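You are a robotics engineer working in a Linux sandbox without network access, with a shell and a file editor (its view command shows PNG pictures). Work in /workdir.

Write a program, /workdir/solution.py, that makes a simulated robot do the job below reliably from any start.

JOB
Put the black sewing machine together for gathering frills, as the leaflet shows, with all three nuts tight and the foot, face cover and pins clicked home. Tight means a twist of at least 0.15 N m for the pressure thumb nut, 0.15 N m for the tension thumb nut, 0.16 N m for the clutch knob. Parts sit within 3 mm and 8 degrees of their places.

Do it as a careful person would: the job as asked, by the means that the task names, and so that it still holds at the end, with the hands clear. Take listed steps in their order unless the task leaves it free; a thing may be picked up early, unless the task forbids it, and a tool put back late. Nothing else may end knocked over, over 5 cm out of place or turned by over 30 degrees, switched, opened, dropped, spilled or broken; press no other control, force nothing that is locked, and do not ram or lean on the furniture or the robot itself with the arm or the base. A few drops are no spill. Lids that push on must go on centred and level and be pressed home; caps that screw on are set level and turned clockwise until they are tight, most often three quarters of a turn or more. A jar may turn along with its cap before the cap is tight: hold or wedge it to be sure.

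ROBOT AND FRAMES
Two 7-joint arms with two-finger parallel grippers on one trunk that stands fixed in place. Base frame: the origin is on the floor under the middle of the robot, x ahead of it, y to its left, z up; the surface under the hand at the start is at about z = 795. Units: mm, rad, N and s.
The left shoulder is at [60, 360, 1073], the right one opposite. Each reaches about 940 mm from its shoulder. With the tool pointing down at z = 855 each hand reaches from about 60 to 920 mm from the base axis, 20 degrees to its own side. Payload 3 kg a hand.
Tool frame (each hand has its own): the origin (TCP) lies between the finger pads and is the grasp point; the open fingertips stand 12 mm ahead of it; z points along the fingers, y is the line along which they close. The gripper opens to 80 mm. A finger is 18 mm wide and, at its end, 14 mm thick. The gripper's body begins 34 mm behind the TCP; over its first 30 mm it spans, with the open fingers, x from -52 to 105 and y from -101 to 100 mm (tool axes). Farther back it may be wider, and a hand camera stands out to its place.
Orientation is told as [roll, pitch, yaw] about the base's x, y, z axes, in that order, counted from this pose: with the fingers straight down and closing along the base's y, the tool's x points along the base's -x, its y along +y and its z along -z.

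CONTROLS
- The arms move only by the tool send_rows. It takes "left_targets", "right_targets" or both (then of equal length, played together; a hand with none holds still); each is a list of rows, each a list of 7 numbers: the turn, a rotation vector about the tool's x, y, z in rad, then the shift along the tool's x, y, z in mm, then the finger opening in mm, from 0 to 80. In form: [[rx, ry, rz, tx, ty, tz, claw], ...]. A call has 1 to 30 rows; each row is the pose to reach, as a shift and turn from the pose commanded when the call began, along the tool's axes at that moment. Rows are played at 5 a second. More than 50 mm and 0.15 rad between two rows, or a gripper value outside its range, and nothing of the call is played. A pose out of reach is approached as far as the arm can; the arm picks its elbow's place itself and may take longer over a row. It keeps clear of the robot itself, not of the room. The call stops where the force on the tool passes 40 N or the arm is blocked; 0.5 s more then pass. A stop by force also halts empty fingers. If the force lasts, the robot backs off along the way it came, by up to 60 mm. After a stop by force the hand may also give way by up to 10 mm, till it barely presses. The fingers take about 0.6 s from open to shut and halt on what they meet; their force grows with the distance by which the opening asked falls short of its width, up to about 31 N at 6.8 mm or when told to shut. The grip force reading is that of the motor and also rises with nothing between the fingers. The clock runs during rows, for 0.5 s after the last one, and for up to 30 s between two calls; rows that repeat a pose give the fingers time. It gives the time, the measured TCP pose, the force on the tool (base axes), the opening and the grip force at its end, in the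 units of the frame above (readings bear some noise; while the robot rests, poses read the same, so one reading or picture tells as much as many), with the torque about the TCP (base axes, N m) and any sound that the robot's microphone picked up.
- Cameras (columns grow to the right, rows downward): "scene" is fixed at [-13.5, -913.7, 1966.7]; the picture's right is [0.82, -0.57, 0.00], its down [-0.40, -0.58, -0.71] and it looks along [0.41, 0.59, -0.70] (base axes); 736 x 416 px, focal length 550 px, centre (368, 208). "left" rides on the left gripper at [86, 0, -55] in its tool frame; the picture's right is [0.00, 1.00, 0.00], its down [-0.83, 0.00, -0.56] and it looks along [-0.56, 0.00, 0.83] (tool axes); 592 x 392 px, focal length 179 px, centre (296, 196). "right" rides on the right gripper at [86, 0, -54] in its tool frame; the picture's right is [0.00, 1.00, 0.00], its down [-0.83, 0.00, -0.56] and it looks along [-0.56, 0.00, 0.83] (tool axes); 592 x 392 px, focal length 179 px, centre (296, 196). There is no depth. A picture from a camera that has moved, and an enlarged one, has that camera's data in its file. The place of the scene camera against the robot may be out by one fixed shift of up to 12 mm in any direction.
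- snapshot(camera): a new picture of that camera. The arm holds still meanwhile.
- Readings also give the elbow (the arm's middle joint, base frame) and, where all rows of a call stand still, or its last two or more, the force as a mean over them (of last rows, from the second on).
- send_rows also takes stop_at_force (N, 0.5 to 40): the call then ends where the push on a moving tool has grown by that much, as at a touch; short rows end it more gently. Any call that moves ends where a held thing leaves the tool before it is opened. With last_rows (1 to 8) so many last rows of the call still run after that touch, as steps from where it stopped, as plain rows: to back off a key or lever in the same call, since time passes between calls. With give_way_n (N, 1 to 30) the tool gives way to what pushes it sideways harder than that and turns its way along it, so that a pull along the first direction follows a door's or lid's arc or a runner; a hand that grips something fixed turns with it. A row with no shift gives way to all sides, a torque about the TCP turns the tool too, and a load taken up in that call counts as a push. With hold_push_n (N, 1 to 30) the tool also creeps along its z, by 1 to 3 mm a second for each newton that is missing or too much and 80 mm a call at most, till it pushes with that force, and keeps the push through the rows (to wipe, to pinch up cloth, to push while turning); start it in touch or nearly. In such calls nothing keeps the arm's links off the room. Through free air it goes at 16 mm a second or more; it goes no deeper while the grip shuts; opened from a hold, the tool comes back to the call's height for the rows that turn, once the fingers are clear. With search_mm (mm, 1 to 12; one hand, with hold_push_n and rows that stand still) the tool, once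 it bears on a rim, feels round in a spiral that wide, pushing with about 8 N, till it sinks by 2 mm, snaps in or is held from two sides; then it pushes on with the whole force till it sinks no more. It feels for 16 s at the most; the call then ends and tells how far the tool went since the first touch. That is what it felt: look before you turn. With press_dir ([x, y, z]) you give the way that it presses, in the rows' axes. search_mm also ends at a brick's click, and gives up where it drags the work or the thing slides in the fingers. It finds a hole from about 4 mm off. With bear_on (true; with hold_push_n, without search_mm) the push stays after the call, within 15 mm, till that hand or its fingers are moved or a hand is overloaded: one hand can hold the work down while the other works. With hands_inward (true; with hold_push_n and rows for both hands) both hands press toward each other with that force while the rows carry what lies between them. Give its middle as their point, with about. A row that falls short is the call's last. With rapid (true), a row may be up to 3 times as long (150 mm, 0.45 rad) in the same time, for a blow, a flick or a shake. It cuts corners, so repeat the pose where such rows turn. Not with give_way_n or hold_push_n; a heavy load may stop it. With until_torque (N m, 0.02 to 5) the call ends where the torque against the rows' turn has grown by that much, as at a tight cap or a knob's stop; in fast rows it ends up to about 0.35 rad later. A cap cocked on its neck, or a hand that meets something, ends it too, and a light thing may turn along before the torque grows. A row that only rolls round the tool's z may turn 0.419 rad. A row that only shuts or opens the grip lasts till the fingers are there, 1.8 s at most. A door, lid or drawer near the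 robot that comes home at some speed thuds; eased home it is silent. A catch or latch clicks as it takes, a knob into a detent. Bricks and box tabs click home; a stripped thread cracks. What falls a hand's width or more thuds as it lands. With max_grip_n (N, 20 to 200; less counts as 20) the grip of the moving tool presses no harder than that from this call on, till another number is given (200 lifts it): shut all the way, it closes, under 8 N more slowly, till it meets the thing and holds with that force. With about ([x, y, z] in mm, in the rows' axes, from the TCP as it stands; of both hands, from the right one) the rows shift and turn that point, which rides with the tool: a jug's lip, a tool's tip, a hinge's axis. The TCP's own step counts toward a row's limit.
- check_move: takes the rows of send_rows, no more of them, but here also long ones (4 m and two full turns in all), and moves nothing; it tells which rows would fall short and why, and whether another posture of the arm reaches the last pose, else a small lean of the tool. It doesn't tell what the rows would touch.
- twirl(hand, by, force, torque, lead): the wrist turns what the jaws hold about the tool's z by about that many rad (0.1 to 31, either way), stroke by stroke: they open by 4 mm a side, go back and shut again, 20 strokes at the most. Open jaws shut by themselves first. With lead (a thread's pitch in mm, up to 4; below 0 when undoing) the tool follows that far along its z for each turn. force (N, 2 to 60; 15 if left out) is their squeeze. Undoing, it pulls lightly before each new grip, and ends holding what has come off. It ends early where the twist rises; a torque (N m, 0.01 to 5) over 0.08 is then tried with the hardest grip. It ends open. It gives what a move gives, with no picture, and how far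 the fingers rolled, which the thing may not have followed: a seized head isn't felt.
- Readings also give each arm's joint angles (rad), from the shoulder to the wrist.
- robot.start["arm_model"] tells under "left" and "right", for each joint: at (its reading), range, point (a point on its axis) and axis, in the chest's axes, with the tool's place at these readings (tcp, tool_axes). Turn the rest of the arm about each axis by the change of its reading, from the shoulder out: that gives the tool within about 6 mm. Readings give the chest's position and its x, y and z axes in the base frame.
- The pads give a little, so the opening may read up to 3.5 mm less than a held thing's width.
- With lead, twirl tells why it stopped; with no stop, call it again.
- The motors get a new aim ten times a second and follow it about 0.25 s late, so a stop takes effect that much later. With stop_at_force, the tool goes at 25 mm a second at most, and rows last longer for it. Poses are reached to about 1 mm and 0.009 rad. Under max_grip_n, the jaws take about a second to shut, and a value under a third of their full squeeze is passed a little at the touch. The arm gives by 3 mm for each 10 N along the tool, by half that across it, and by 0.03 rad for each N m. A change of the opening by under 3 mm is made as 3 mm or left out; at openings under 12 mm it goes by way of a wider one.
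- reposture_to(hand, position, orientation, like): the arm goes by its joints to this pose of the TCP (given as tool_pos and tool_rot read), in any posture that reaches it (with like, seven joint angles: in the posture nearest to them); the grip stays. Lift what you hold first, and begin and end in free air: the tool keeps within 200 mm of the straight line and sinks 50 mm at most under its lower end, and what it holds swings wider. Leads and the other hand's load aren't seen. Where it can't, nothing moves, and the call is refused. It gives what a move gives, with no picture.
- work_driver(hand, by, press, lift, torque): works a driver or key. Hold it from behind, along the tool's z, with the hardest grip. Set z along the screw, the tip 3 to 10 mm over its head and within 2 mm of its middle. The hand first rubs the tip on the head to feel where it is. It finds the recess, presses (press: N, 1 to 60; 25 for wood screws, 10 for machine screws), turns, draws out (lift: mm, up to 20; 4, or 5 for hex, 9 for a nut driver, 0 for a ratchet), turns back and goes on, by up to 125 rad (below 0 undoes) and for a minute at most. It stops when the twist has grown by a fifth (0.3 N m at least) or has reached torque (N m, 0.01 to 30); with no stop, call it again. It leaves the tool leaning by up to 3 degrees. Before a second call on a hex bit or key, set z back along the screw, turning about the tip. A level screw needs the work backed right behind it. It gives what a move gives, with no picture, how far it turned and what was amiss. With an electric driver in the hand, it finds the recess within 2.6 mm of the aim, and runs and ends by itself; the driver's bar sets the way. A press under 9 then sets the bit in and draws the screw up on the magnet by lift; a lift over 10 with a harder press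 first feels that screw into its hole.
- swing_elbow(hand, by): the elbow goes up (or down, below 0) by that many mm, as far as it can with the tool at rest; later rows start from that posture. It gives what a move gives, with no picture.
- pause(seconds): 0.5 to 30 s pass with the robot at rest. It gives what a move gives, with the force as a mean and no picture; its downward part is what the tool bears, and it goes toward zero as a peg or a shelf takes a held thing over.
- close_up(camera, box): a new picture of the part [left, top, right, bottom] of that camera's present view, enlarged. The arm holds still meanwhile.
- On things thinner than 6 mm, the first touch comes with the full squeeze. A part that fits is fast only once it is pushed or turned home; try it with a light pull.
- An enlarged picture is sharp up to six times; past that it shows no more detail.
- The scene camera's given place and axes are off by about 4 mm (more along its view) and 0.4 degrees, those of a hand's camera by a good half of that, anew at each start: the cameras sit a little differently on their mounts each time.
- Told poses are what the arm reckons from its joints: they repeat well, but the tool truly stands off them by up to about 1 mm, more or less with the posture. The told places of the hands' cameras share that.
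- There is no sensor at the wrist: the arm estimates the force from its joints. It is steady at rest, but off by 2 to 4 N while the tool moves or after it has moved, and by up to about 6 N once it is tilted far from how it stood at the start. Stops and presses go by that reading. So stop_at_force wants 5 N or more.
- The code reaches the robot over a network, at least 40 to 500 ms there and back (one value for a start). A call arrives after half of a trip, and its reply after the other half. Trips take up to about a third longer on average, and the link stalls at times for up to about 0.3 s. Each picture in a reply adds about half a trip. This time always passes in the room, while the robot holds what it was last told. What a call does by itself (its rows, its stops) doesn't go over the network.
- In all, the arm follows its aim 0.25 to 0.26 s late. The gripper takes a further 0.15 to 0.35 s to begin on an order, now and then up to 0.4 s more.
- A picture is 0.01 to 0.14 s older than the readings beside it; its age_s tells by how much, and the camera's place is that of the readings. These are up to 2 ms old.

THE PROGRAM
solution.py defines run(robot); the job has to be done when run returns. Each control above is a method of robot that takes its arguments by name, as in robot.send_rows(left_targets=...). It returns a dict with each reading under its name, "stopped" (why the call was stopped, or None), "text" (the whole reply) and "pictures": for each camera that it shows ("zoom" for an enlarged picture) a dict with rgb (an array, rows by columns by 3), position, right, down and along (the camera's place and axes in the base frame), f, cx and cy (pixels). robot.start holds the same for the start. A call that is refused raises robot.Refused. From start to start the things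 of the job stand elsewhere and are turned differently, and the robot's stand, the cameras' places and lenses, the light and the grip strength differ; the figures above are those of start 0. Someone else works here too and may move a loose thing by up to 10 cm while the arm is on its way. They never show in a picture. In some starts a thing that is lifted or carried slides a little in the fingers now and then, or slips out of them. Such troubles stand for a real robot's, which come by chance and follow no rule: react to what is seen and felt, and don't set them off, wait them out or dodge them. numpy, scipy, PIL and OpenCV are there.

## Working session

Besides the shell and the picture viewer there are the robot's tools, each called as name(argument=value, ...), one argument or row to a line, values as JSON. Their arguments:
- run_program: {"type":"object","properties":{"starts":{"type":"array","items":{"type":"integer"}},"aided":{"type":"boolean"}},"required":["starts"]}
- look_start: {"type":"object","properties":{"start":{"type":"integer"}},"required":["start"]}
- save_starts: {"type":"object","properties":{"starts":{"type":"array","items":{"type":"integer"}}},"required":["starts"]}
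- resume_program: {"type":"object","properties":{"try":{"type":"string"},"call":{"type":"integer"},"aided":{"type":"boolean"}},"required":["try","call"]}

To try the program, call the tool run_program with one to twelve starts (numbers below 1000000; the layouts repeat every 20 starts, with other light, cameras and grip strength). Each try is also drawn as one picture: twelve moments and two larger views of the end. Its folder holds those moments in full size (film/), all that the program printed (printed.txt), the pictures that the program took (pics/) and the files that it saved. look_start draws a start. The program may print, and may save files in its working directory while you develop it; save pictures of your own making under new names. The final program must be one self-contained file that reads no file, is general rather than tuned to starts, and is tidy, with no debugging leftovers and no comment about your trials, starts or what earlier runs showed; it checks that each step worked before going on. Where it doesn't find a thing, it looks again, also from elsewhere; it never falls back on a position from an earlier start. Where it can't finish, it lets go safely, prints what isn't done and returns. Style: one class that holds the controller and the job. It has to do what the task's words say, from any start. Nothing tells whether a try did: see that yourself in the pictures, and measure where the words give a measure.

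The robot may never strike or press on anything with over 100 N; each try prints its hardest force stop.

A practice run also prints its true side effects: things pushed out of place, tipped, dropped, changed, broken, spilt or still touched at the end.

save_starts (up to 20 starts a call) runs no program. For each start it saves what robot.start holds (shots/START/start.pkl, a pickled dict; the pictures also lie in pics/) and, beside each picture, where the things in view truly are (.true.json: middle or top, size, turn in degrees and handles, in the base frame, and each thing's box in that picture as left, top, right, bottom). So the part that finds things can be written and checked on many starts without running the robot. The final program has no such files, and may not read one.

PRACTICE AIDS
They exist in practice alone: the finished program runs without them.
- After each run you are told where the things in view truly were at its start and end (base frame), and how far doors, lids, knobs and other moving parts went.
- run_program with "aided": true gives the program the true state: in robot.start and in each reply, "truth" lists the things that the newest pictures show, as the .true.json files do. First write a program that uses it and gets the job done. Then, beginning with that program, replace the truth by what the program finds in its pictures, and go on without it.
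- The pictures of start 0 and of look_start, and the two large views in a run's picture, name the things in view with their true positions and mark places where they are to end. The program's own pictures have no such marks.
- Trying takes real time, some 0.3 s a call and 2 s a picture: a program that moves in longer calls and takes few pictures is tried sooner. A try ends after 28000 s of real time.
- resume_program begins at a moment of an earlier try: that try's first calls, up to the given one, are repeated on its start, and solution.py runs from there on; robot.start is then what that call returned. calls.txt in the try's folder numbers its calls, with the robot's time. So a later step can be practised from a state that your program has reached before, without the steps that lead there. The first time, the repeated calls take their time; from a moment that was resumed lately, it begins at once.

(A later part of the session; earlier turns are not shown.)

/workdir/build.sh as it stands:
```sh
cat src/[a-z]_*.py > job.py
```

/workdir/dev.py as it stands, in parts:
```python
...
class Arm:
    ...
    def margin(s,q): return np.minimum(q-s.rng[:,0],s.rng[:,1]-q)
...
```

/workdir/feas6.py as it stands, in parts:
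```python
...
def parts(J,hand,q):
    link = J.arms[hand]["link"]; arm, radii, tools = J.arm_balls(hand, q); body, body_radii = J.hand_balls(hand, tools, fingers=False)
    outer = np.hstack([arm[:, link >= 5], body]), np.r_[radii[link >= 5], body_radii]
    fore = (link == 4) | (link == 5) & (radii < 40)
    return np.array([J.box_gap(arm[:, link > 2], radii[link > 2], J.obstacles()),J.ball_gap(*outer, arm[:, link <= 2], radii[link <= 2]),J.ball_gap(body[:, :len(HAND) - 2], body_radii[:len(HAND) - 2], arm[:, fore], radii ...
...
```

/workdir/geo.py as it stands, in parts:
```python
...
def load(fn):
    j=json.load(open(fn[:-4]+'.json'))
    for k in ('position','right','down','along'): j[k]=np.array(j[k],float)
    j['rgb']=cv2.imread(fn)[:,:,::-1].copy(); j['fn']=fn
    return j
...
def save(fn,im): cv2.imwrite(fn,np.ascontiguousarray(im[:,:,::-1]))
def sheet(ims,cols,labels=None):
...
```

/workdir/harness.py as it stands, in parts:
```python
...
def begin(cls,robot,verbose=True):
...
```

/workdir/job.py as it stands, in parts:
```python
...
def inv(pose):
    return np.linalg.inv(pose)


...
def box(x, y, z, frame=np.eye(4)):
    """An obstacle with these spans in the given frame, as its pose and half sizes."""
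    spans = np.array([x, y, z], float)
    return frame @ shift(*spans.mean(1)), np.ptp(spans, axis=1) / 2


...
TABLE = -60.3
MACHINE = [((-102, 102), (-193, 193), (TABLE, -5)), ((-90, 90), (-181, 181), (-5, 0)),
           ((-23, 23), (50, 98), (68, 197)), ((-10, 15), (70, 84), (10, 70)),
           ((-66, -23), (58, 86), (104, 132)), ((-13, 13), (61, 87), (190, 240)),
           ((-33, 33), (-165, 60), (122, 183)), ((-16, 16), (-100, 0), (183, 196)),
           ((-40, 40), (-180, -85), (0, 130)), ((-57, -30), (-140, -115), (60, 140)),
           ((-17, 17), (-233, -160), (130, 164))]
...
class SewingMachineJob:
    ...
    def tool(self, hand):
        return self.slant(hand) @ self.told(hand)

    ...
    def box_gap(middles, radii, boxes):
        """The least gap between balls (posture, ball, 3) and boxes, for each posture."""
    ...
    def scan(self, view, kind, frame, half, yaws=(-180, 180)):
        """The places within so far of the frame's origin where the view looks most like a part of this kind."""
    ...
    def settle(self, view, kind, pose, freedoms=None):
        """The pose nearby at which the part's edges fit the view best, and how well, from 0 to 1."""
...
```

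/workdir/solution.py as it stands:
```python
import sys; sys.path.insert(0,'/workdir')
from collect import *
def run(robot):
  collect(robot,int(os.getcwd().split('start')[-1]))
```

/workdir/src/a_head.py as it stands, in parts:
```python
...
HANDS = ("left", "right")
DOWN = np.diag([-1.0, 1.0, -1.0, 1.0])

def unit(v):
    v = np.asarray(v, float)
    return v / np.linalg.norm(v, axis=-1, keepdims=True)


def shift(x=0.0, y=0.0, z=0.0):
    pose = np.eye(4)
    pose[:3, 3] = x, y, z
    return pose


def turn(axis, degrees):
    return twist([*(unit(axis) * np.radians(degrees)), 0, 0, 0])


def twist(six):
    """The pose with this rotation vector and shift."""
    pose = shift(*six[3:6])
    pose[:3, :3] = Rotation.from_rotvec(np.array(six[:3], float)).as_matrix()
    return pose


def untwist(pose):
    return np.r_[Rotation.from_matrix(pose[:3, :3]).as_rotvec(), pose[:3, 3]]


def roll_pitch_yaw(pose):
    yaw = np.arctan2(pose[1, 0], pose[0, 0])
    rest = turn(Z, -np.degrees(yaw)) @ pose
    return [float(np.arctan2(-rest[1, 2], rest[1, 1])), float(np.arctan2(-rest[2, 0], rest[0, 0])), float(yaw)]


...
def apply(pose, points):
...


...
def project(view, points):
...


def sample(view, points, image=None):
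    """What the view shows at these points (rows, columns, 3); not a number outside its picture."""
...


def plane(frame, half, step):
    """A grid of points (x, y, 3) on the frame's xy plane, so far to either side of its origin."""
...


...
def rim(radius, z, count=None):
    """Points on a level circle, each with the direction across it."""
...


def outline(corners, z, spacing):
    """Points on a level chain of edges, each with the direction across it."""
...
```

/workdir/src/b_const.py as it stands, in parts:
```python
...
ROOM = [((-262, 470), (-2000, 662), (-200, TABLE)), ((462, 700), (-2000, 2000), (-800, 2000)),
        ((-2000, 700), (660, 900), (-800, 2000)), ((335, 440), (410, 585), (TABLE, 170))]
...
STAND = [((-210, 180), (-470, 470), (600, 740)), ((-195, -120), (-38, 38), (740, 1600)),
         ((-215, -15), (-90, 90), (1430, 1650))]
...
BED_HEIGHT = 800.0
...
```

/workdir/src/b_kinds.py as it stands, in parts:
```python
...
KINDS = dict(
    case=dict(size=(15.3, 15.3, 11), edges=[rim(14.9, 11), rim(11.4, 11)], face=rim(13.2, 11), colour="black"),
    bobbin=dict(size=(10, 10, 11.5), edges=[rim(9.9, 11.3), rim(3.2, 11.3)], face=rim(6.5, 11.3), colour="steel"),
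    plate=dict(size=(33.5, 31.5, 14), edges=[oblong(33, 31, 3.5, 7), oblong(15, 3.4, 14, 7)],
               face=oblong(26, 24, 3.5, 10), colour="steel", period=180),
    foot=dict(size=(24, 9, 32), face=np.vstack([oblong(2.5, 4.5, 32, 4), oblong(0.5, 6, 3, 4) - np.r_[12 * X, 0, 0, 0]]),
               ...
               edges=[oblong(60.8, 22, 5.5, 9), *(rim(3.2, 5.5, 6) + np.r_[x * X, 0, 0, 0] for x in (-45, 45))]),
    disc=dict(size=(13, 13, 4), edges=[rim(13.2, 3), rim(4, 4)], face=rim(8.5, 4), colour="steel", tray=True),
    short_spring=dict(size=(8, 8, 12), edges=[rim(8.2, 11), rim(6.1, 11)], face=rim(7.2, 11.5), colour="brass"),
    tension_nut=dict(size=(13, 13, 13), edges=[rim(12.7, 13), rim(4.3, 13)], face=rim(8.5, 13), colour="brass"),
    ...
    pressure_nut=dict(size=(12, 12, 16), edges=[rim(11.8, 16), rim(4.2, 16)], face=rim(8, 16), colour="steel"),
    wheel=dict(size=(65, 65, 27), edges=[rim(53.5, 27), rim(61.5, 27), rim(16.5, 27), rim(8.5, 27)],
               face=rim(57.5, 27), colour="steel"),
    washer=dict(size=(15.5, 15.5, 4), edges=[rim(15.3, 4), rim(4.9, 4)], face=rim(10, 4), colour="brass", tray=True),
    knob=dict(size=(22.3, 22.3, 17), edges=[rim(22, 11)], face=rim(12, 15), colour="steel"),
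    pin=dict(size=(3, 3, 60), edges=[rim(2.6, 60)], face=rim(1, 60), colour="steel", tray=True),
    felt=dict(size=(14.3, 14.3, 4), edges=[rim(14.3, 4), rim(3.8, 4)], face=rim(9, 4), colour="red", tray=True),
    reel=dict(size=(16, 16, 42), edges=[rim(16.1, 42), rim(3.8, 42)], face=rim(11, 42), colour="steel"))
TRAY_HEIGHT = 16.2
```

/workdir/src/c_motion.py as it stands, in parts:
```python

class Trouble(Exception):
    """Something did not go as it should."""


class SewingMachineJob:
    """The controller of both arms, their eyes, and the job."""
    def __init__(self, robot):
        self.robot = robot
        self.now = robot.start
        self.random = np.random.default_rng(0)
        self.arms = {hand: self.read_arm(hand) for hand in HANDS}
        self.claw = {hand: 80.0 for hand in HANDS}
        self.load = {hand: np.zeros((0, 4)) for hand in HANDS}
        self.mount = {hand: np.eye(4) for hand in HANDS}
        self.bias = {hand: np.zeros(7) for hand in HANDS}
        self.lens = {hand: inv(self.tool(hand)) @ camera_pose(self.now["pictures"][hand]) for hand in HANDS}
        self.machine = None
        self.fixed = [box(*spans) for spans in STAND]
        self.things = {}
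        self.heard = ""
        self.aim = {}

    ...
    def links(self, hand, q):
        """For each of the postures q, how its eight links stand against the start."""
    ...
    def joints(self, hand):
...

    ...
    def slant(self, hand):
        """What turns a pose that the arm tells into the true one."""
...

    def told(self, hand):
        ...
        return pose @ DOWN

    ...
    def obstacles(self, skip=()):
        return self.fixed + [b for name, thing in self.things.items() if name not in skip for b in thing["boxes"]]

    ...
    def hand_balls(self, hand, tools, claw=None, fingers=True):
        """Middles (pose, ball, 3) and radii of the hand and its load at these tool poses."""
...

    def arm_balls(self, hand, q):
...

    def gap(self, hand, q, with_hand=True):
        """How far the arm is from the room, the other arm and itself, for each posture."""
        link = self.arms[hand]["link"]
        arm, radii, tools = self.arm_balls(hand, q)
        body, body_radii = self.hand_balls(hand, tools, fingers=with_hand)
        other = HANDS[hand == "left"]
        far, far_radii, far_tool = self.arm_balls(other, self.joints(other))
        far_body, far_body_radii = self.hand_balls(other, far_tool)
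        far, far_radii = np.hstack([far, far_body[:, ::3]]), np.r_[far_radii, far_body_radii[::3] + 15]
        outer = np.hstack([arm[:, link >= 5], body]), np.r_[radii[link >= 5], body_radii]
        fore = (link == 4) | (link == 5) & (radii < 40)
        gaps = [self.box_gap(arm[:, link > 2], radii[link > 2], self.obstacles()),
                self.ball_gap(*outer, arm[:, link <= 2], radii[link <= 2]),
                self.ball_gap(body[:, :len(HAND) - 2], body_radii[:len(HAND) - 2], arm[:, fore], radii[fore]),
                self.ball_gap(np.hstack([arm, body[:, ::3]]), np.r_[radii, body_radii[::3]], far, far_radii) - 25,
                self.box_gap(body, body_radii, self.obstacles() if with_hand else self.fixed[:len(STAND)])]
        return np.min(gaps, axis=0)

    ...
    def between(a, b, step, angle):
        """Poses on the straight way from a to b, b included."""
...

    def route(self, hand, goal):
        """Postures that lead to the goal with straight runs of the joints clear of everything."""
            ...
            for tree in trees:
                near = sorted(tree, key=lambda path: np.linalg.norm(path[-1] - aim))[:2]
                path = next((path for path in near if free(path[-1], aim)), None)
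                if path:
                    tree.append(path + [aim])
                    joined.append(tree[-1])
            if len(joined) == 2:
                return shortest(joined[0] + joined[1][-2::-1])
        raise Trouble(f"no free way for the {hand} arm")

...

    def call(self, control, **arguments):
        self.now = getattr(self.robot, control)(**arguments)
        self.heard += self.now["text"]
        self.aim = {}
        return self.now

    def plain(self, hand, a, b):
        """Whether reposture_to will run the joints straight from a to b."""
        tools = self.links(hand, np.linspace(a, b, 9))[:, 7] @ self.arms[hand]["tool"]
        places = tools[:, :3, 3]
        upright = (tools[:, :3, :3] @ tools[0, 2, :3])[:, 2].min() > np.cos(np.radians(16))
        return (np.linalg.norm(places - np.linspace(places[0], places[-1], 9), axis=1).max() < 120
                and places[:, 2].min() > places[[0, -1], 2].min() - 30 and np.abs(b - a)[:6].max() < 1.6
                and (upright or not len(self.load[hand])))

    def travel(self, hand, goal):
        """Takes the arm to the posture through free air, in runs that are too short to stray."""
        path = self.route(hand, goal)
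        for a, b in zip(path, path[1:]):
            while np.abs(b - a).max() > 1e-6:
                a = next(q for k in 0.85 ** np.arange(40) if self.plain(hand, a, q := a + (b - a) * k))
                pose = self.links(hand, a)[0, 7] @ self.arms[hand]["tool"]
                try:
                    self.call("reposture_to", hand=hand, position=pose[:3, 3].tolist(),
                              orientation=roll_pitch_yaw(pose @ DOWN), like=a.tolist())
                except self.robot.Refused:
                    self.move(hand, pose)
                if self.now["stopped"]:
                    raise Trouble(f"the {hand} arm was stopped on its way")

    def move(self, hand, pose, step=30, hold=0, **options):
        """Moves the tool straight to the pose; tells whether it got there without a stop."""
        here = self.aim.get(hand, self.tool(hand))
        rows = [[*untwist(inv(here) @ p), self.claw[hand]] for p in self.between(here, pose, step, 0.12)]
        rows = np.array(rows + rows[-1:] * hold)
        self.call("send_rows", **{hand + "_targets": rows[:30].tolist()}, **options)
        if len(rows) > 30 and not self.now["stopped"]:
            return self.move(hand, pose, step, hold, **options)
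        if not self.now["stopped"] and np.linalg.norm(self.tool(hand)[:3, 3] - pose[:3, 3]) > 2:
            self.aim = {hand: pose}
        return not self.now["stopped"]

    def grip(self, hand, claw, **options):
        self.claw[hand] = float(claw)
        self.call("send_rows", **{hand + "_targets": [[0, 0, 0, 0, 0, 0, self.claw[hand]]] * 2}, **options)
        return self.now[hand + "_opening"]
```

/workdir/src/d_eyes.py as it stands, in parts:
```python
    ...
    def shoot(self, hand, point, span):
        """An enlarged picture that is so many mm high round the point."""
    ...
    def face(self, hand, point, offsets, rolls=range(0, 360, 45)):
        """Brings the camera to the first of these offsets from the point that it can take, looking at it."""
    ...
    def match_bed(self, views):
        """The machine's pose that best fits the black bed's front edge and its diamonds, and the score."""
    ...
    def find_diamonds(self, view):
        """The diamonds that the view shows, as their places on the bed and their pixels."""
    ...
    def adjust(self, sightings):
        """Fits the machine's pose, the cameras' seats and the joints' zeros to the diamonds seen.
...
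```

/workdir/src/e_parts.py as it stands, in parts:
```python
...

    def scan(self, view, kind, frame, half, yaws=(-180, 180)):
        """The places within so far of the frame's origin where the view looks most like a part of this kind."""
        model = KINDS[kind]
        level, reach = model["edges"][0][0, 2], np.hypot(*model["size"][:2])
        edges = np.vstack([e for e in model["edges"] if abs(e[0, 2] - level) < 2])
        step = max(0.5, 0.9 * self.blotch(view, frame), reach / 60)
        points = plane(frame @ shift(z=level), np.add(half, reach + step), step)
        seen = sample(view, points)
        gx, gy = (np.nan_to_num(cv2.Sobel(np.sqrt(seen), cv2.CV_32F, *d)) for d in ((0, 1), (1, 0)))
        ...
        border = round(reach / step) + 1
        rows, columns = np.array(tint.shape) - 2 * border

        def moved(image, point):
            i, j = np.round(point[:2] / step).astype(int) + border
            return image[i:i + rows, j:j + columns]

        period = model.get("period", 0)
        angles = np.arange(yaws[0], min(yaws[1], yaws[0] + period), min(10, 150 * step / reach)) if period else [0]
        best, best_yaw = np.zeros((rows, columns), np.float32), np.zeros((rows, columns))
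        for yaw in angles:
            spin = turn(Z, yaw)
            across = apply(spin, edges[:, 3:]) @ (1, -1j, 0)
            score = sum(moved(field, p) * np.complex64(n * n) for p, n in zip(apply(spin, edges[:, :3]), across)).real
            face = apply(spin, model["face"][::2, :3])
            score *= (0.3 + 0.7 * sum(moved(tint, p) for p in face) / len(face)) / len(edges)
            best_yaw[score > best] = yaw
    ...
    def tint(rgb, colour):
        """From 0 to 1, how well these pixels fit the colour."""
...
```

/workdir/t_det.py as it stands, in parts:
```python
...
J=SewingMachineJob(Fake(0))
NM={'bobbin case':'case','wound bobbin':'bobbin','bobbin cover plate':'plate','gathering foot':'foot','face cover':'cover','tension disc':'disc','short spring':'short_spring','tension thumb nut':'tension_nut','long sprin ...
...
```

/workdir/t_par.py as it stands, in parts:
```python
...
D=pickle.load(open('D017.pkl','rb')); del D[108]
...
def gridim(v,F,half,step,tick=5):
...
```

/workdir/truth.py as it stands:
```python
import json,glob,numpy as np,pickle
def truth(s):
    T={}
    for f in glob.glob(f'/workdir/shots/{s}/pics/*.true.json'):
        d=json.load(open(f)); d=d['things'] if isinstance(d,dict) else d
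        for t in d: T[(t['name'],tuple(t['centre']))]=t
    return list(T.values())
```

View /workdir/v/a.png

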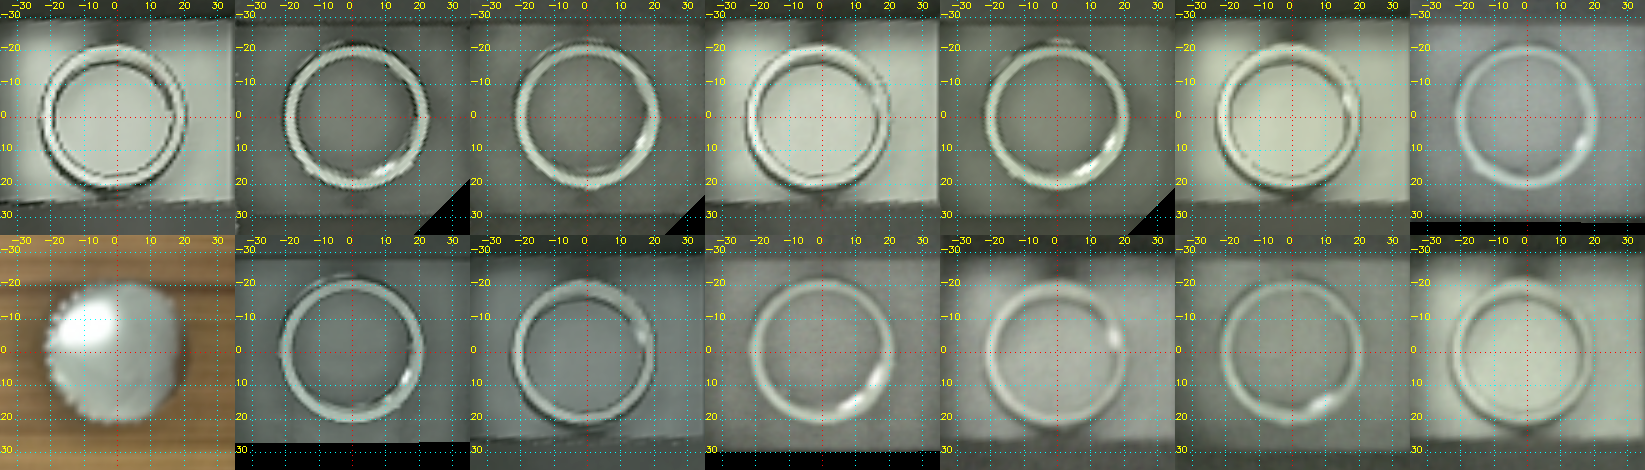

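```bash
cd /workdir; sed -i 's/rim(53.5, 27), rim(61.5, 27), rim(16.5, 27), rim(8.5, 27)/rim(55.3, 27), rim(61.5, 27), rim(16.5, 27, 14), rim(8.6, 27, 14)/; s/face=rim(57.5, 27)/face=rim(58.4, 27)/' src/b_kinds.py; sh build.sh
cat > v6.py <<'E'
from t_det import *
ims=[]
for k,(M,V) in D.items():
    best=[]; B=[box(*b,M) for b in MACHINE]
    for v in V:
        if v['tag'] in('wide','part','cal'):
            at=v.get('at') or apply(inv(M),v['truth']['centre'] if 'truth' in v else v['pose'][:3,3])[:2]
            for s,p in J.scan(v,'knob',M@shift(*at,TABLE),(260,260) if v['tag']!='part' else (110,110))[:4]:
                if J.box_gap(np.linspace(p[:3,3],v['pose'][:3,3],30)[None],0,B)[0]>0: best.append((J.settle(v,'knob',p),v))
    best.sort(key=lambda b:-b[0][0])
    for (s,p),v in best[:2]:
        ims.append(gridim(v,p@shift(z=11),(35,35),0.3,10)); print(k,round(s,2),apply(inv(M),p[:3,3]),v['tag'])
save('v/a.png',sheet(ims,7))
E
time python3 v6.py; grep -l knob runs/*/solution.py | tail -5; ls runs/016_start60/pics | head -30
```

```text
100 0.53 [-118.83 -459.9   -60.3 ] wide
100 0.47 [ 248.71 -126.55  -60.3 ] wide
101 0.67 [-222.24 -124.48  -60.3 ] wide
101 0.57 [-219.7  -121.67  -60.3 ] wide
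102 0.49 [ -93.01 -421.49  -60.3 ] wide
102 0.43 [ -93.78 -422.84  -60.3 ] wide
103 0.61 [ -37.51 -257.58  -60.3 ] wide
103 0.61 [ -37.95 -259.31  -60.3 ] wide
107 0.51 [230.53 -67.26 -60.3 ] wide
107 0.38 [  65.48 -250.72  -60.3 ] wide
109 0.64 [-160.44 -145.66  -60.3 ] wide
109 0.47 [ -90.23 -278.19  -60.3 ] wide
111 0.53 [-180.43  -65.24  -60.3 ] wide
111 0.5 [-181.93  -64.67  -60.3 ] wide
runs/015_start60/solution.py
runs/016_start0/solution.py
runs/016_start20/solution.py
runs/016_start40/solution.py
runs/016_start60/solution.py
000_left.json
000_left.png
000_right.json
000_right.png
000_scene.json
000_scene.png
014_zoom.json
014_zoom.png
026_zoom.json
026_zoom.png
032_zoom.json
032_zoom.png
053_zoom.json
053_zoom.png
060_zoom.json
060_zoom.png
063_zoom.json
063_zoom.png
065_zoom.json
065_zoom.png
real	0m29.541s
user	0m29.519s
sys	0m1.224s
```

View /workdir/v/a.png

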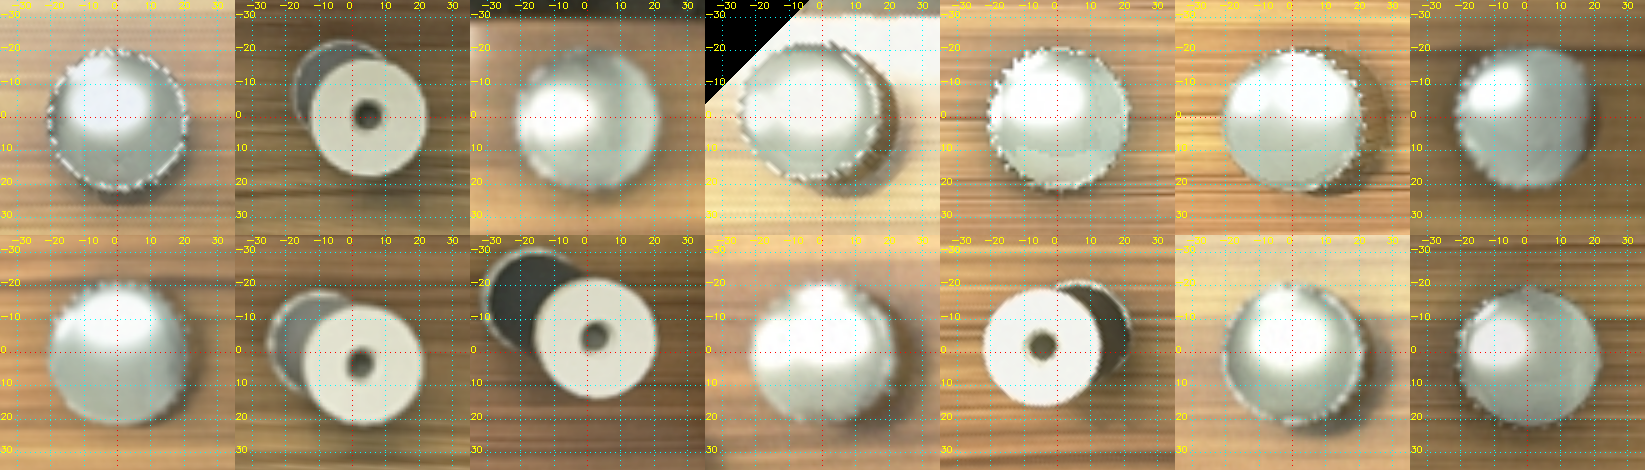

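```bash
cd /workdir; python3 - <<'E'
s=open('src/c_motion.py').read()
a=s.index('    def call(self'); b=s.index('    def plain')
s=s[:a]+'''    def call(self, control, hand, **arguments):
        self.aim.pop(hand, None)
        if control != "send_rows":
            arguments["hand"] = hand
        self.now = getattr(self.robot, control)(**arguments)
        self.heard += str(self.now.get("heard", ""))
        return self.now

'''+s[b:]
a=s.index('    def travel'); 
s=s[:a]+'''    def travel(self, hand, goal):
        """Takes the arm to the posture through free air, with the other arm out of the way."""
        if goal is not PARK:
            self.park(other(hand))
        path = self.route(hand, goal)
        for a, b in zip(path, path[1:]):
            while np.abs(b - a).max() > 1e-6:
                a = next(q for k in 0.85 ** np.arange(40) if self.plain(hand, a, q := a + (b - a) * k))
                pose = self.links(hand, a)[0, 7] @ self.arms[hand]["tool"]
                try:
                    self.call("reposture_to", hand, position=pose[:3, 3].tolist(),
                              orientation=roll_pitch_yaw(pose @ DOWN), like=a.tolist())
                except self.robot.Refused:
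                    self.move(hand, self.slant(hand) @ pose)
                if self.now["stopped"]:
                    raise RuntimeError(f"the {hand} arm was stopped on its way")
                self.aim[hand] = pose

    def park(self, hand):
        if np.abs(self.joints(hand) - PARK).max() > 0.3:
            self.travel(hand, PARK)

    def play(self, hand, rows, **options):
        """Sends rows (turn and shift) and keeps track of the pose that the arm is told to hold."""
        here = self.aim.get(hand, self.told(hand))
        targets = [[*map(float, row), self.claw[hand]] for row in rows]
        stopped = self.call("send_rows", hand, **{hand + "_targets": targets}, **options)["stopped"]
        way = np.array(rows[-1], float)
        if stopped and "row's line" in stopped and way[3:].any():
            way *= (inv(here) @ self.told(hand))[:3, 3] @ way[3:] / (way[3:] @ way[3:])
        elif stopped or "hold_push_n" in options:
            return not stopped
        self.aim[hand] = here @ twist(way)
        return not stopped

    def move(self, hand, pose, step=30, **options):
        """Moves the tool straight to the pose; tells whether it got there without a stop."""
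        here = self.aim.get(hand, self.told(hand))
        rows = [untwist(inv(here) @ p) for p in self.between(here, inv(self.slant(hand)) @ pose, step, 0.12)]
        return self.play(hand, rows[:30], **options) and (len(rows) <= 30 or self.move(hand, pose, step, **options))

    def grip(self, hand, claw, **options):
        self.claw[hand] = float(claw)
        self.play(hand, np.zeros((2, 6)), **options)
        return self.now[hand + "_opening"]
'''
s=s.replace('''class Trouble(Exception):
    """Something did not go as it should."""


''','').replace('raise Trouble','raise RuntimeError')
s=s.replace('''        other = HANDS[hand == "left"]
        far, far_radii, far_tool = self.arm_balls(other, self.joints(other))
        far_body, far_body_radii = self.hand_balls(other, far_tool)
''','''        far, far_radii, far_tool = self.arm_balls(other(hand), self.joints(other(hand)) if with_hand else PARK)
        far_body, far_body_radii = self.hand_balls(other(hand), far_tool)
''')
s=s.replace('''        return self.fixed + [b for name, thing in self.things.items() if name not in skip for b in thing["boxes"]]''',
'''        boxes = [b for name, boxes in self.fixed.items() if name not in skip for b in boxes]
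        return boxes + [self.part_box(part) for name, part in self.parts.items() if name not in skip]

    @staticmethod
    def part_box(part):
        x, y, z = KINDS[part["kind"]]["size"]
        return box((-x, 8 if part["kind"] == "foot" else x), (-y, y), (0, z), part["pose"])''')
s=s.replace('''        self.fixed = [box(*spans) for spans in STAND]
        self.things = {}
''','''        self.fixed = dict(stand=[box(*spans) for spans in STAND])
        self.parts = {}
''').replace('self.fixed[:len(STAND)]','self.fixed["stand"]')
open('src/c_motion.py','w').write(s)
s=open('src/a_head.py').read()
s=s.replace('''def unit(v):''','''def other(hand):
    return HANDS[hand == "left"]


def unit(v):''')
open('src/a_head.py','w').write(s)
s=open('src/b_const.py').read()
s+='''
PARK = np.array([0, -0.9, 0, 2.2, 0, 1.8, 0])
# Where each camera stands for the survey of the table, in the machine's frame; then spare places.
SURVEY = [("right", -140, -160), ("right", -60, -450), ("right", 170, -200), ("left", -140, 90), ("left", -110, 400),
          ("left", 170, 390), ("left", 190, 90)]
SECOND_SURVEY = [("left", -210, 260), ("left", 30, 520), ("left", 290, 250), ("left", 270, -40), ("right", -210, -40),
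                 ("right", -200, -340), ("right", 30, -290), ("right", -170, -560), ("right", 30, -580)]
'''
open('src/b_const.py','w').write(s)
s=open('src/b_kinds.py').read()
s=s.replace('edges=[rim(22, 11)], face=rim(12, 15)','edges=[rim(20.8, 13)], face=np.vstack([rim(17, 14), rim(2, 17)])')
s=s.replace('colour="steel", tray=True),\n    short','colour="steel", tray=True,\n              count=2),\n    short').replace('colour="red", tray=True)','colour="red", tray=True,\n              count=2)').replace('face=rim(11, 42), colour="steel")','face=rim(11, 42), colour="steel", count=2)')
s+='''# The pins' sockets, the tray itself and the discs, seen from the middle between the felts.
'''*0
open('src/b_kinds.py','w').write(s)
E
cat >> src/d_eyes.py <<'E'

    def find_machine(self):
        """Finds the machine roughly, from high above."""
        self.fixed["unknown"] = [box((200, 1500), (-1500, 1500), (0, 1045))]
        views = []
        for x, y in ((480, -30), (480, 330), (400, 150), (600, 450), (600, 150), (600, -150)):
            hand = HANDS[y < 200]
            if self.face(hand, (x, y, BED_HEIGHT), [(-40, 0, 520), (-120, 0, 480)]):
                views.append(self.shoot(hand, (x, y, BED_HEIGHT), 560))
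            if len(views) > 1:
                score, self.machine = self.match_bed(views)
                if score > 0.5:
                    break
        else:
            raise RuntimeError("the machine was not found")
        del self.fixed["unknown"]
        self.fixed["leaflet"] = [box((60, 460), (-690, -150), (TABLE, 210), self.machine)]
        self.set_furniture()

    def set_furniture(self):
        self.fixed["machine"] = [box(*spans, self.machine) for spans in MACHINE]
        self.fixed["room"] = [box(*spans, self.machine) for spans in ROOM]

    def calibrate(self):
        """Looks at the bed's diamonds from many sides with each hand, and fits machine and hands to them."""
        sightings = []
        for hand, side in (("left", 1), ("right", -1)):
            looks = [((-30, 0, 250), (0, 180)), ((-70, 30 * side, 250), (90, -90)), ((-130, 0, 270), (180, 135, 225)),
                     ((-170, 0, 150), range(0, 360, 45)), ((-70, 170 * side, 160), range(0, 360, 45)),
                     ((70, 150, 280) if side > 0 else (60, -40, 370), (0, 90, 180, 270))]
            for offset, rolls in looks:
                point = apply(self.machine, (-71 + 50 * (offset[0] > 0), 48, 0))
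                if self.face(hand, point, [offset, np.multiply(offset, 1.3)], rolls):
                    first = all(view["hand"] != hand for view, _ in sightings)
                    view = self.shoot(hand, point, 280 if first else 190)
                    found = self.find_diamonds(view)
                    if len(found) > 4:
                        sightings.append((view, found))
                        misses = self.adjust(sightings)
                        if misses.max() > 1.5:
                            sightings.pop(misses.argmax())
            if sum(view["hand"] == hand for view, _ in sightings) < 2:
                raise RuntimeError(f"the {hand} camera does not see the machine's bed")
        self.adjust(sightings)
        self.set_furniture()

    def find_leaflet(self):
        """Finds the leaflet, which stands in the arms' way, by its white margin."""
        point = apply(self.machine, (200, -420, 40))
        if self.face("right", point, [(-260, 0, 430), (-330, 0, 400), (-330, 120, 400)]):
            score, pose = self.match_leaflet([self.shoot("right", point, 700)])
            if score > 0.3:
                self.fixed["leaflet"] = [box((0, 40), (-216, 216), (0, 308), pose @ LEAFLET_SLOPE),
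                                         box((130, 300), (-216, 216), (0, 200), pose)]

    def match_leaflet(self, views):
        edges = outline([(305, -213), (0, -213), (0, 213), (305, 213)], 0, 25)
        inside, outside = (apply(LEAFLET_SLOPE @ turn(Y, -90), edges[:, :3] + k * edges[:, 3:]) for k in (4, -8))
        papers = [self.tint(cv2.blur(view["rgb"], (3, 3)), "steel") * np.minimum(1, view["rgb"][..., 1] / 120)
                  for view in views]
        pose = self.machine @ shift(165, -418, TABLE)
        for step in (6, 1.5):
            places = plane(pose, (15 * step, 15 * step), step).reshape(-1, 1, 3)
            tries = []
            for yaw in np.arange(-20, 21) * step / 3:
                spin = pose[:3, :3] @ turn(Z, yaw)[:3, :3]
                score = sum(np.nan_to_num(sample(view, places + inside @ spin.T, paper)
                                          - sample(view, places + outside @ spin.T, paper)).mean(1)
                            for view, paper in zip(views, papers))
                tries.append((score.max(), score.argmax(), yaw))
            score, place, yaw = max(tries)
            pose = pose @ turn(Z, yaw)
            pose[:3, 3] = places[place, 0]
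        return score, pose
E
echo 'LEAFLET_SLOPE = turn(Y, 29)' >> src/b_const.py
cat >> src/e_parts.py <<'E'

    def ground(self, kind, point):
        """The frame under the point in which a part of this kind stands."""
        x, y, _ = apply(inv(self.machine), point)
        return self.machine @ shift(x, y, TABLE + TRAY_HEIGHT * KINDS[kind].get("tray", 0))

    def in_sight(self, view, pose):
        """Whether the place is on the table, with nothing fixed between it and the camera."""
        x, y, _ = apply(inv(self.machine), pose[:3, 3])
        ray = np.linspace(pose[:3, 3] + 8 * Z, view["pose"][:3, 3], 60)
        return -262 < x and y > -690 and self.box_gap(ray[None], 0, self.obstacles(self.parts))[0] > 0

    def identify(self, view, point):
        """The part that the view shows at the point."""
        found = [dict(score=0)]
        for kind in LOOSE:
            for _, pose in self.scan(view, kind, self.ground(kind, point), (14, 14))[:1]:
                score, pose = self.settle(view, kind, pose)
                found.append(dict(kind=kind, pose=pose, score=score))
        return max(found, key=lambda part: part["score"] * (1.5 if part.get("kind") == "wheel" else 1))

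    def known(self, point):
        """The name of the part that is known to stand at the point."""
        return next((name for name, part in self.parts.items()
                     if self.box_gap(np.r_[point[:2], part["pose"][2, 3] + 1][None, None], 0, [self.part_box(part)]) < 3), None)

    def note(self, part):
        """Enters a sighting, unless there are better ones of its place or of its kind."""
        rival = self.known(part["pose"][:3, 3])
        if rival and self.parts[rival]["score"] > part["score"] - 0.3 * (self.parts[rival]["kind"] == "wheel"):
            return
        self.parts.pop(rival, None)
        names = [name for name in NAMES if NAMES[name] == part["kind"]]
        name = min(names, key=lambda name: self.parts[name]["score"] if name in self.parts else 0)
        if name not in self.parts or self.parts[name]["score"] < part["score"]:
            self.parts[name] = part

    def look_over(self, hand, point, height=430):
        """Looks down on the table round the point, and closely at all that may be a part."""
        toward = unit(np.r_[self.arms[hand]["point"][0, :2] - point[:2], 0])
        if not self.face(hand, point, [height * Z + toward * d for d in (0, 50, 100, 150)]):
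            return
        view, zooms, seen = self.shoot(hand, point, height), [], []
        hints = [(score + (kind == "wheel" and score > 0.4), pose) for kind in LOOSE
                 for score, pose in self.scan(view, kind, self.ground(kind, point), (0.7 * height,) * 2)
                 if score > 0.3 and self.in_sight(view, pose)]
        for _, pose in sorted(hints, key=lambda hint: -hint[0]):
            place, name = pose[:3, 3], self.known(pose[:3, 3])
            if name and self.parts[name]["score"] > 0.6 or any(np.linalg.norm(place - p) < 18 for p in seen):
                continue
            seen.append(place)
            zoom = next((z for z in zooms if (np.abs(project(z, place) - z["rgb"].shape[1::-1] * np.array(0.5)) < 90).all()), None)
            zooms.append(zoom or self.shoot(hand, place, 170))
            part = self.identify(zooms[-1], place)
            if part["score"] > 0.42 and self.in_sight(view, part["pose"]):
                self.note(part)

    def survey(self):
        for k, (hand, x, y) in enumerate(SURVEY + SECOND_SURVEY):
            if k < len(SURVEY) or any(name not in self.parts for name in NAMES if NAMES[name] != "pin"):
                self.look_over(hand, apply(self.machine, (x, y, TABLE)))
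E
python3 - <<'E'
s=open('/workdir/src/e_parts.py').read()
s=s.replace("def scan(self, view, kind, frame, half, yaws=(-180, 180)):","def scan(self, view, kind, frame, half):")
s=s.replace("angles = np.arange(yaws[0], min(yaws[1], yaws[0] + period), min(10, 150 * step / reach)) if period else [0]","angles = np.arange(0, period or 1, min(10, 150 * step / reach) if period else 1)")
open('/workdir/src/e_parts.py','w').write(s)
s=open('/workdir/src/b_kinds.py').read()
s=s.replace(',\n              count=2)',')').replace(', count=2)',')')
s+='''LOOSE = [kind for kind in KINDS if kind != "pin"]
NAMES = {kind + number: kind for kind in KINDS
         for number in ((" 1", " 2") if kind in ("disc", "pin", "felt", "reel") else ("",))}
'''
open('/workdir/src/b_kinds.py','w').write(s)
E
sh build.sh
cat > t_lea.py <<'E'
from t_det import *
for k,(M,V) in D.items():
    J.machine=M; t=time.time(); W=[v for v in V if v['tag']=='wide'][1:3]
    s,p=J.match_leaflet(W); print(k,round(s,2),untwist(inv(M)@p)[2:]*[57.3,1,1,1],round(time.time()-t,1))
    J.fixed['leaflet']=[box((0, 40), (-216, 216), (0, 308), p @ LEAFLET_SLOPE),box((130, 300), (-216, 216), (0, 200), p)]; J.set_furniture()
    T=truth(k%20); best={}; fp=[]; t=time.time()
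    for v in V:
        if v['tag']!='wide': continue
        for kind in LOOSE:
            for sc,pose in J.scan(v,kind,J.ground(kind,apply(M,(*v['at'],0))),(300,300)):
                if not J.in_sight(v,pose): continue
                n=[i for i,x in enumerate(T) if np.hypot(*(pose[:2,3]-x['centre'][:2]))<14]
                if n and NM[T[n[0]]['name']]==kind: best[n[0]]=max(best.get(n[0],0),sc)
                elif not n and sc>0.3 and not any(np.hypot(*(pose[:2,3]-x['centre'][:2]))<x['size'][0]/2+5 for x in T): fp.append((kind[:5],round(float(sc),2)))
    print('   ',' '.join(f"{NM[x['name']][:5]}{best.get(i,0):.2f}" for i,x in enumerate(T)),round(time.time()-t,1)); print('    fp',len(fp),sorted(fp,key=lambda a:-a[1])[:8])
E
python3 t_lea.py
```

```text
100 0.7 [  -2.5   162.11 -420.9   -60.3 ] 0.6
    case0.78 bobbi0.90 plate0.92 disc0.84 disc0.85 short0.58 wheel0.76 washe0.90 felt0.80 reel0.96 felt0.85 reel0.94 foot0.83 cover0.87 press0.90 tensi0.90 22.4
    fp 21 [('long_', 0.86), ('long_', 0.67), ('knob', 0.57), ('knob', 0.5), ('press', 0.47), ('disc', 0.42), ('press', 0.41), ('cover', 0.41)]
101 0.52 [   4.    170.69 -467.51  -60.3 ] 0.5
    case0.73 bobbi0.89 plate0.90 long_0.86 disc0.88 disc0.80 short0.39 wheel0.79 washe0.88 felt0.82 reel0.93 felt0.82 reel0.93 foot0.77 cover0.83 press0.93 21.3
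    fp 24 [('knob', 0.68), ('knob', 0.63), ('tensi', 0.62), ('tensi', 0.53), ('foot', 0.47), ('bobbi', 0.45), ('disc', 0.45), ('press', 0.43)]
102 0.44 [  -4.5   219.31 -383.51  -60.3 ] 0.6
    case0.69 bobbi0.93 plate0.92 long_0.77 disc0.83 disc0.86 short0.59 wheel0.74 washe0.87 felt0.76 reel0.95 felt0.80 reel0.96 foot0.59 cover0.92 press0.80 22.9
    fp 31 [('tensi', 0.95), ('tensi', 0.75), ('knob', 0.7), ('knob', 0.59), ('washe', 0.54), ('washe', 0.53), ('long_', 0.46), ('foot', 0.42)]
103 0.66 [ -10.5   146.04 -390.79  -60.3 ] 0.7
    case0.56 bobbi0.92 plate0.91 long_0.78 disc0.80 disc0.78 short0.49 wheel0.74 washe0.89 felt0.66 reel0.95 felt0.70 reel0.94 foot0.66 cover0.86 press0.86 22.7
    fp 36 [('disc', 0.91), ('tensi', 0.9), ('press', 0.81), ('tensi', 0.78), ('knob', 0.75), ('knob', 0.72), ('long_', 0.57), ('press', 0.56)]
107 0.48 [   1.    254.84 -335.5   -60.3 ] 0.6
    case0.72 bobbi0.92 plate0.91 long_0.77 disc0.88 disc0.86 short0.62 wheel0.74 washe0.92 felt0.75 reel0.93 felt0.81 reel0.93 foot0.54 cover0.92 press0.92 34.9
    fp 17 [('tensi', 0.93), ('disc', 0.87), ('press', 0.82), ('foot', 0.54), ('tensi', 0.53), ('tensi', 0.48), ('reel', 0.44), ('washe', 0.44)]
109 0.7 [ -10.5   167.71 -394.44  -60.3 ] 0.8
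    case0.57 bobbi0.88 plate0.86 long_0.74 disc0.83 disc0.81 short0.44 wheel0.78 washe0.92 felt0.63 reel0.96 felt0.65 reel0.90 foot0.55 cover0.91 press0.87 35.5
    fp 28 [('knob', 0.68), ('tensi', 0.67), ('knob', 0.66), ('long_', 0.56), ('reel', 0.51), ('press', 0.41), ('washe', 0.41), ('bobbi', 0.39)]
111 0.49 [  -3.    221.86 -314.65  -60.3 ] 0.8
    case0.76 bobbi0.84 plate0.81 long_0.66 disc0.83 disc0.74 short0.57 wheel0.77 washe0.91 felt0.69 reel0.94 felt0.72 reel0.95 foot0.48 cover0.79 press0.93 31.1
    fp 28 [('tensi', 0.91), ('tensi', 0.88), ('knob', 0.71), ('knob', 0.56), ('washe', 0.55), ('washe', 0.52), ('tensi', 0.52), ('disc', 0.49)]
```

```bash
cd /workdir; sed -i 's/box((60, 460), (-690, -150), (TABLE, 210), self.machine)/box((70, 460), (-690, -70), (TABLE, 210), self.machine)/' src/d_eyes.py; sh build.sh
cat > devjob.py <<'E'
"""Practice wrapper: logs views and state."""
from job import *
from harness import *
import sys
class Dev(SewingMachineJob):
    def shoot(s,hand,point,span):
        v=super().shoot(hand,point,span)
        f=sys._getframe(1); tags=[]
        while f and len(tags)<3: tags.append(f.f_code.co_name); f=f.f_back
        pickle.dump(dict({k:x for k,x in v.items() if k!='rgb'},n=s.robot.n,tags=tags,point=np.array(point),span=span,tool=s.tool(hand),machine=s.machine,doing=getattr(s,'doing',None),held=dict(getattr(s,'held',{}))),open('views.log','ab'))
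        return v
def views(run):
    import glob,cv2
    d=glob.glob(f'/workdir/runs/{run}')[0]; f=open(d+'/views.log','rb'); out=[]
    while True:
        try: v=pickle.load(f)
        except EOFError: return out
        v['fn']=f"{d}/pics/{v['n']:03d}_zoom.png"; out.append(v)
def rgb(v):
    if 'rgb' not in v: v['rgb']=cv2.imread(v['fn'])[:,:,::-1].astype(np.float32)
    return v
def state(J): return {k:getattr(J,k) for k in('machine','mount','bias','fixed','parts')}
E
cat > solution.py <<'E'
import sys; sys.path.append('/workdir')
from devjob import *
def run(robot):
    J=begin(Dev,robot,0)
    J.find_machine(); J.calibrate(); J.find_leaflet()
    J.shoot('right',apply(J.fixed['leaflet'][0][0],(0,0,0)),330)
    J.survey()
    pickle.dump(state(J),open('map.pkl','wb'))
    print(J.machine[:3,3].round(1),J.now['time'],J.robot.n,'missing',[n for n in NAMES if n not in J.parts and n[:3]!='pin'],'low',{n:round(float(p['score']),2) for n,p in J.parts.items() if p['score']<0.6})
E
```

```text
(no output)
```

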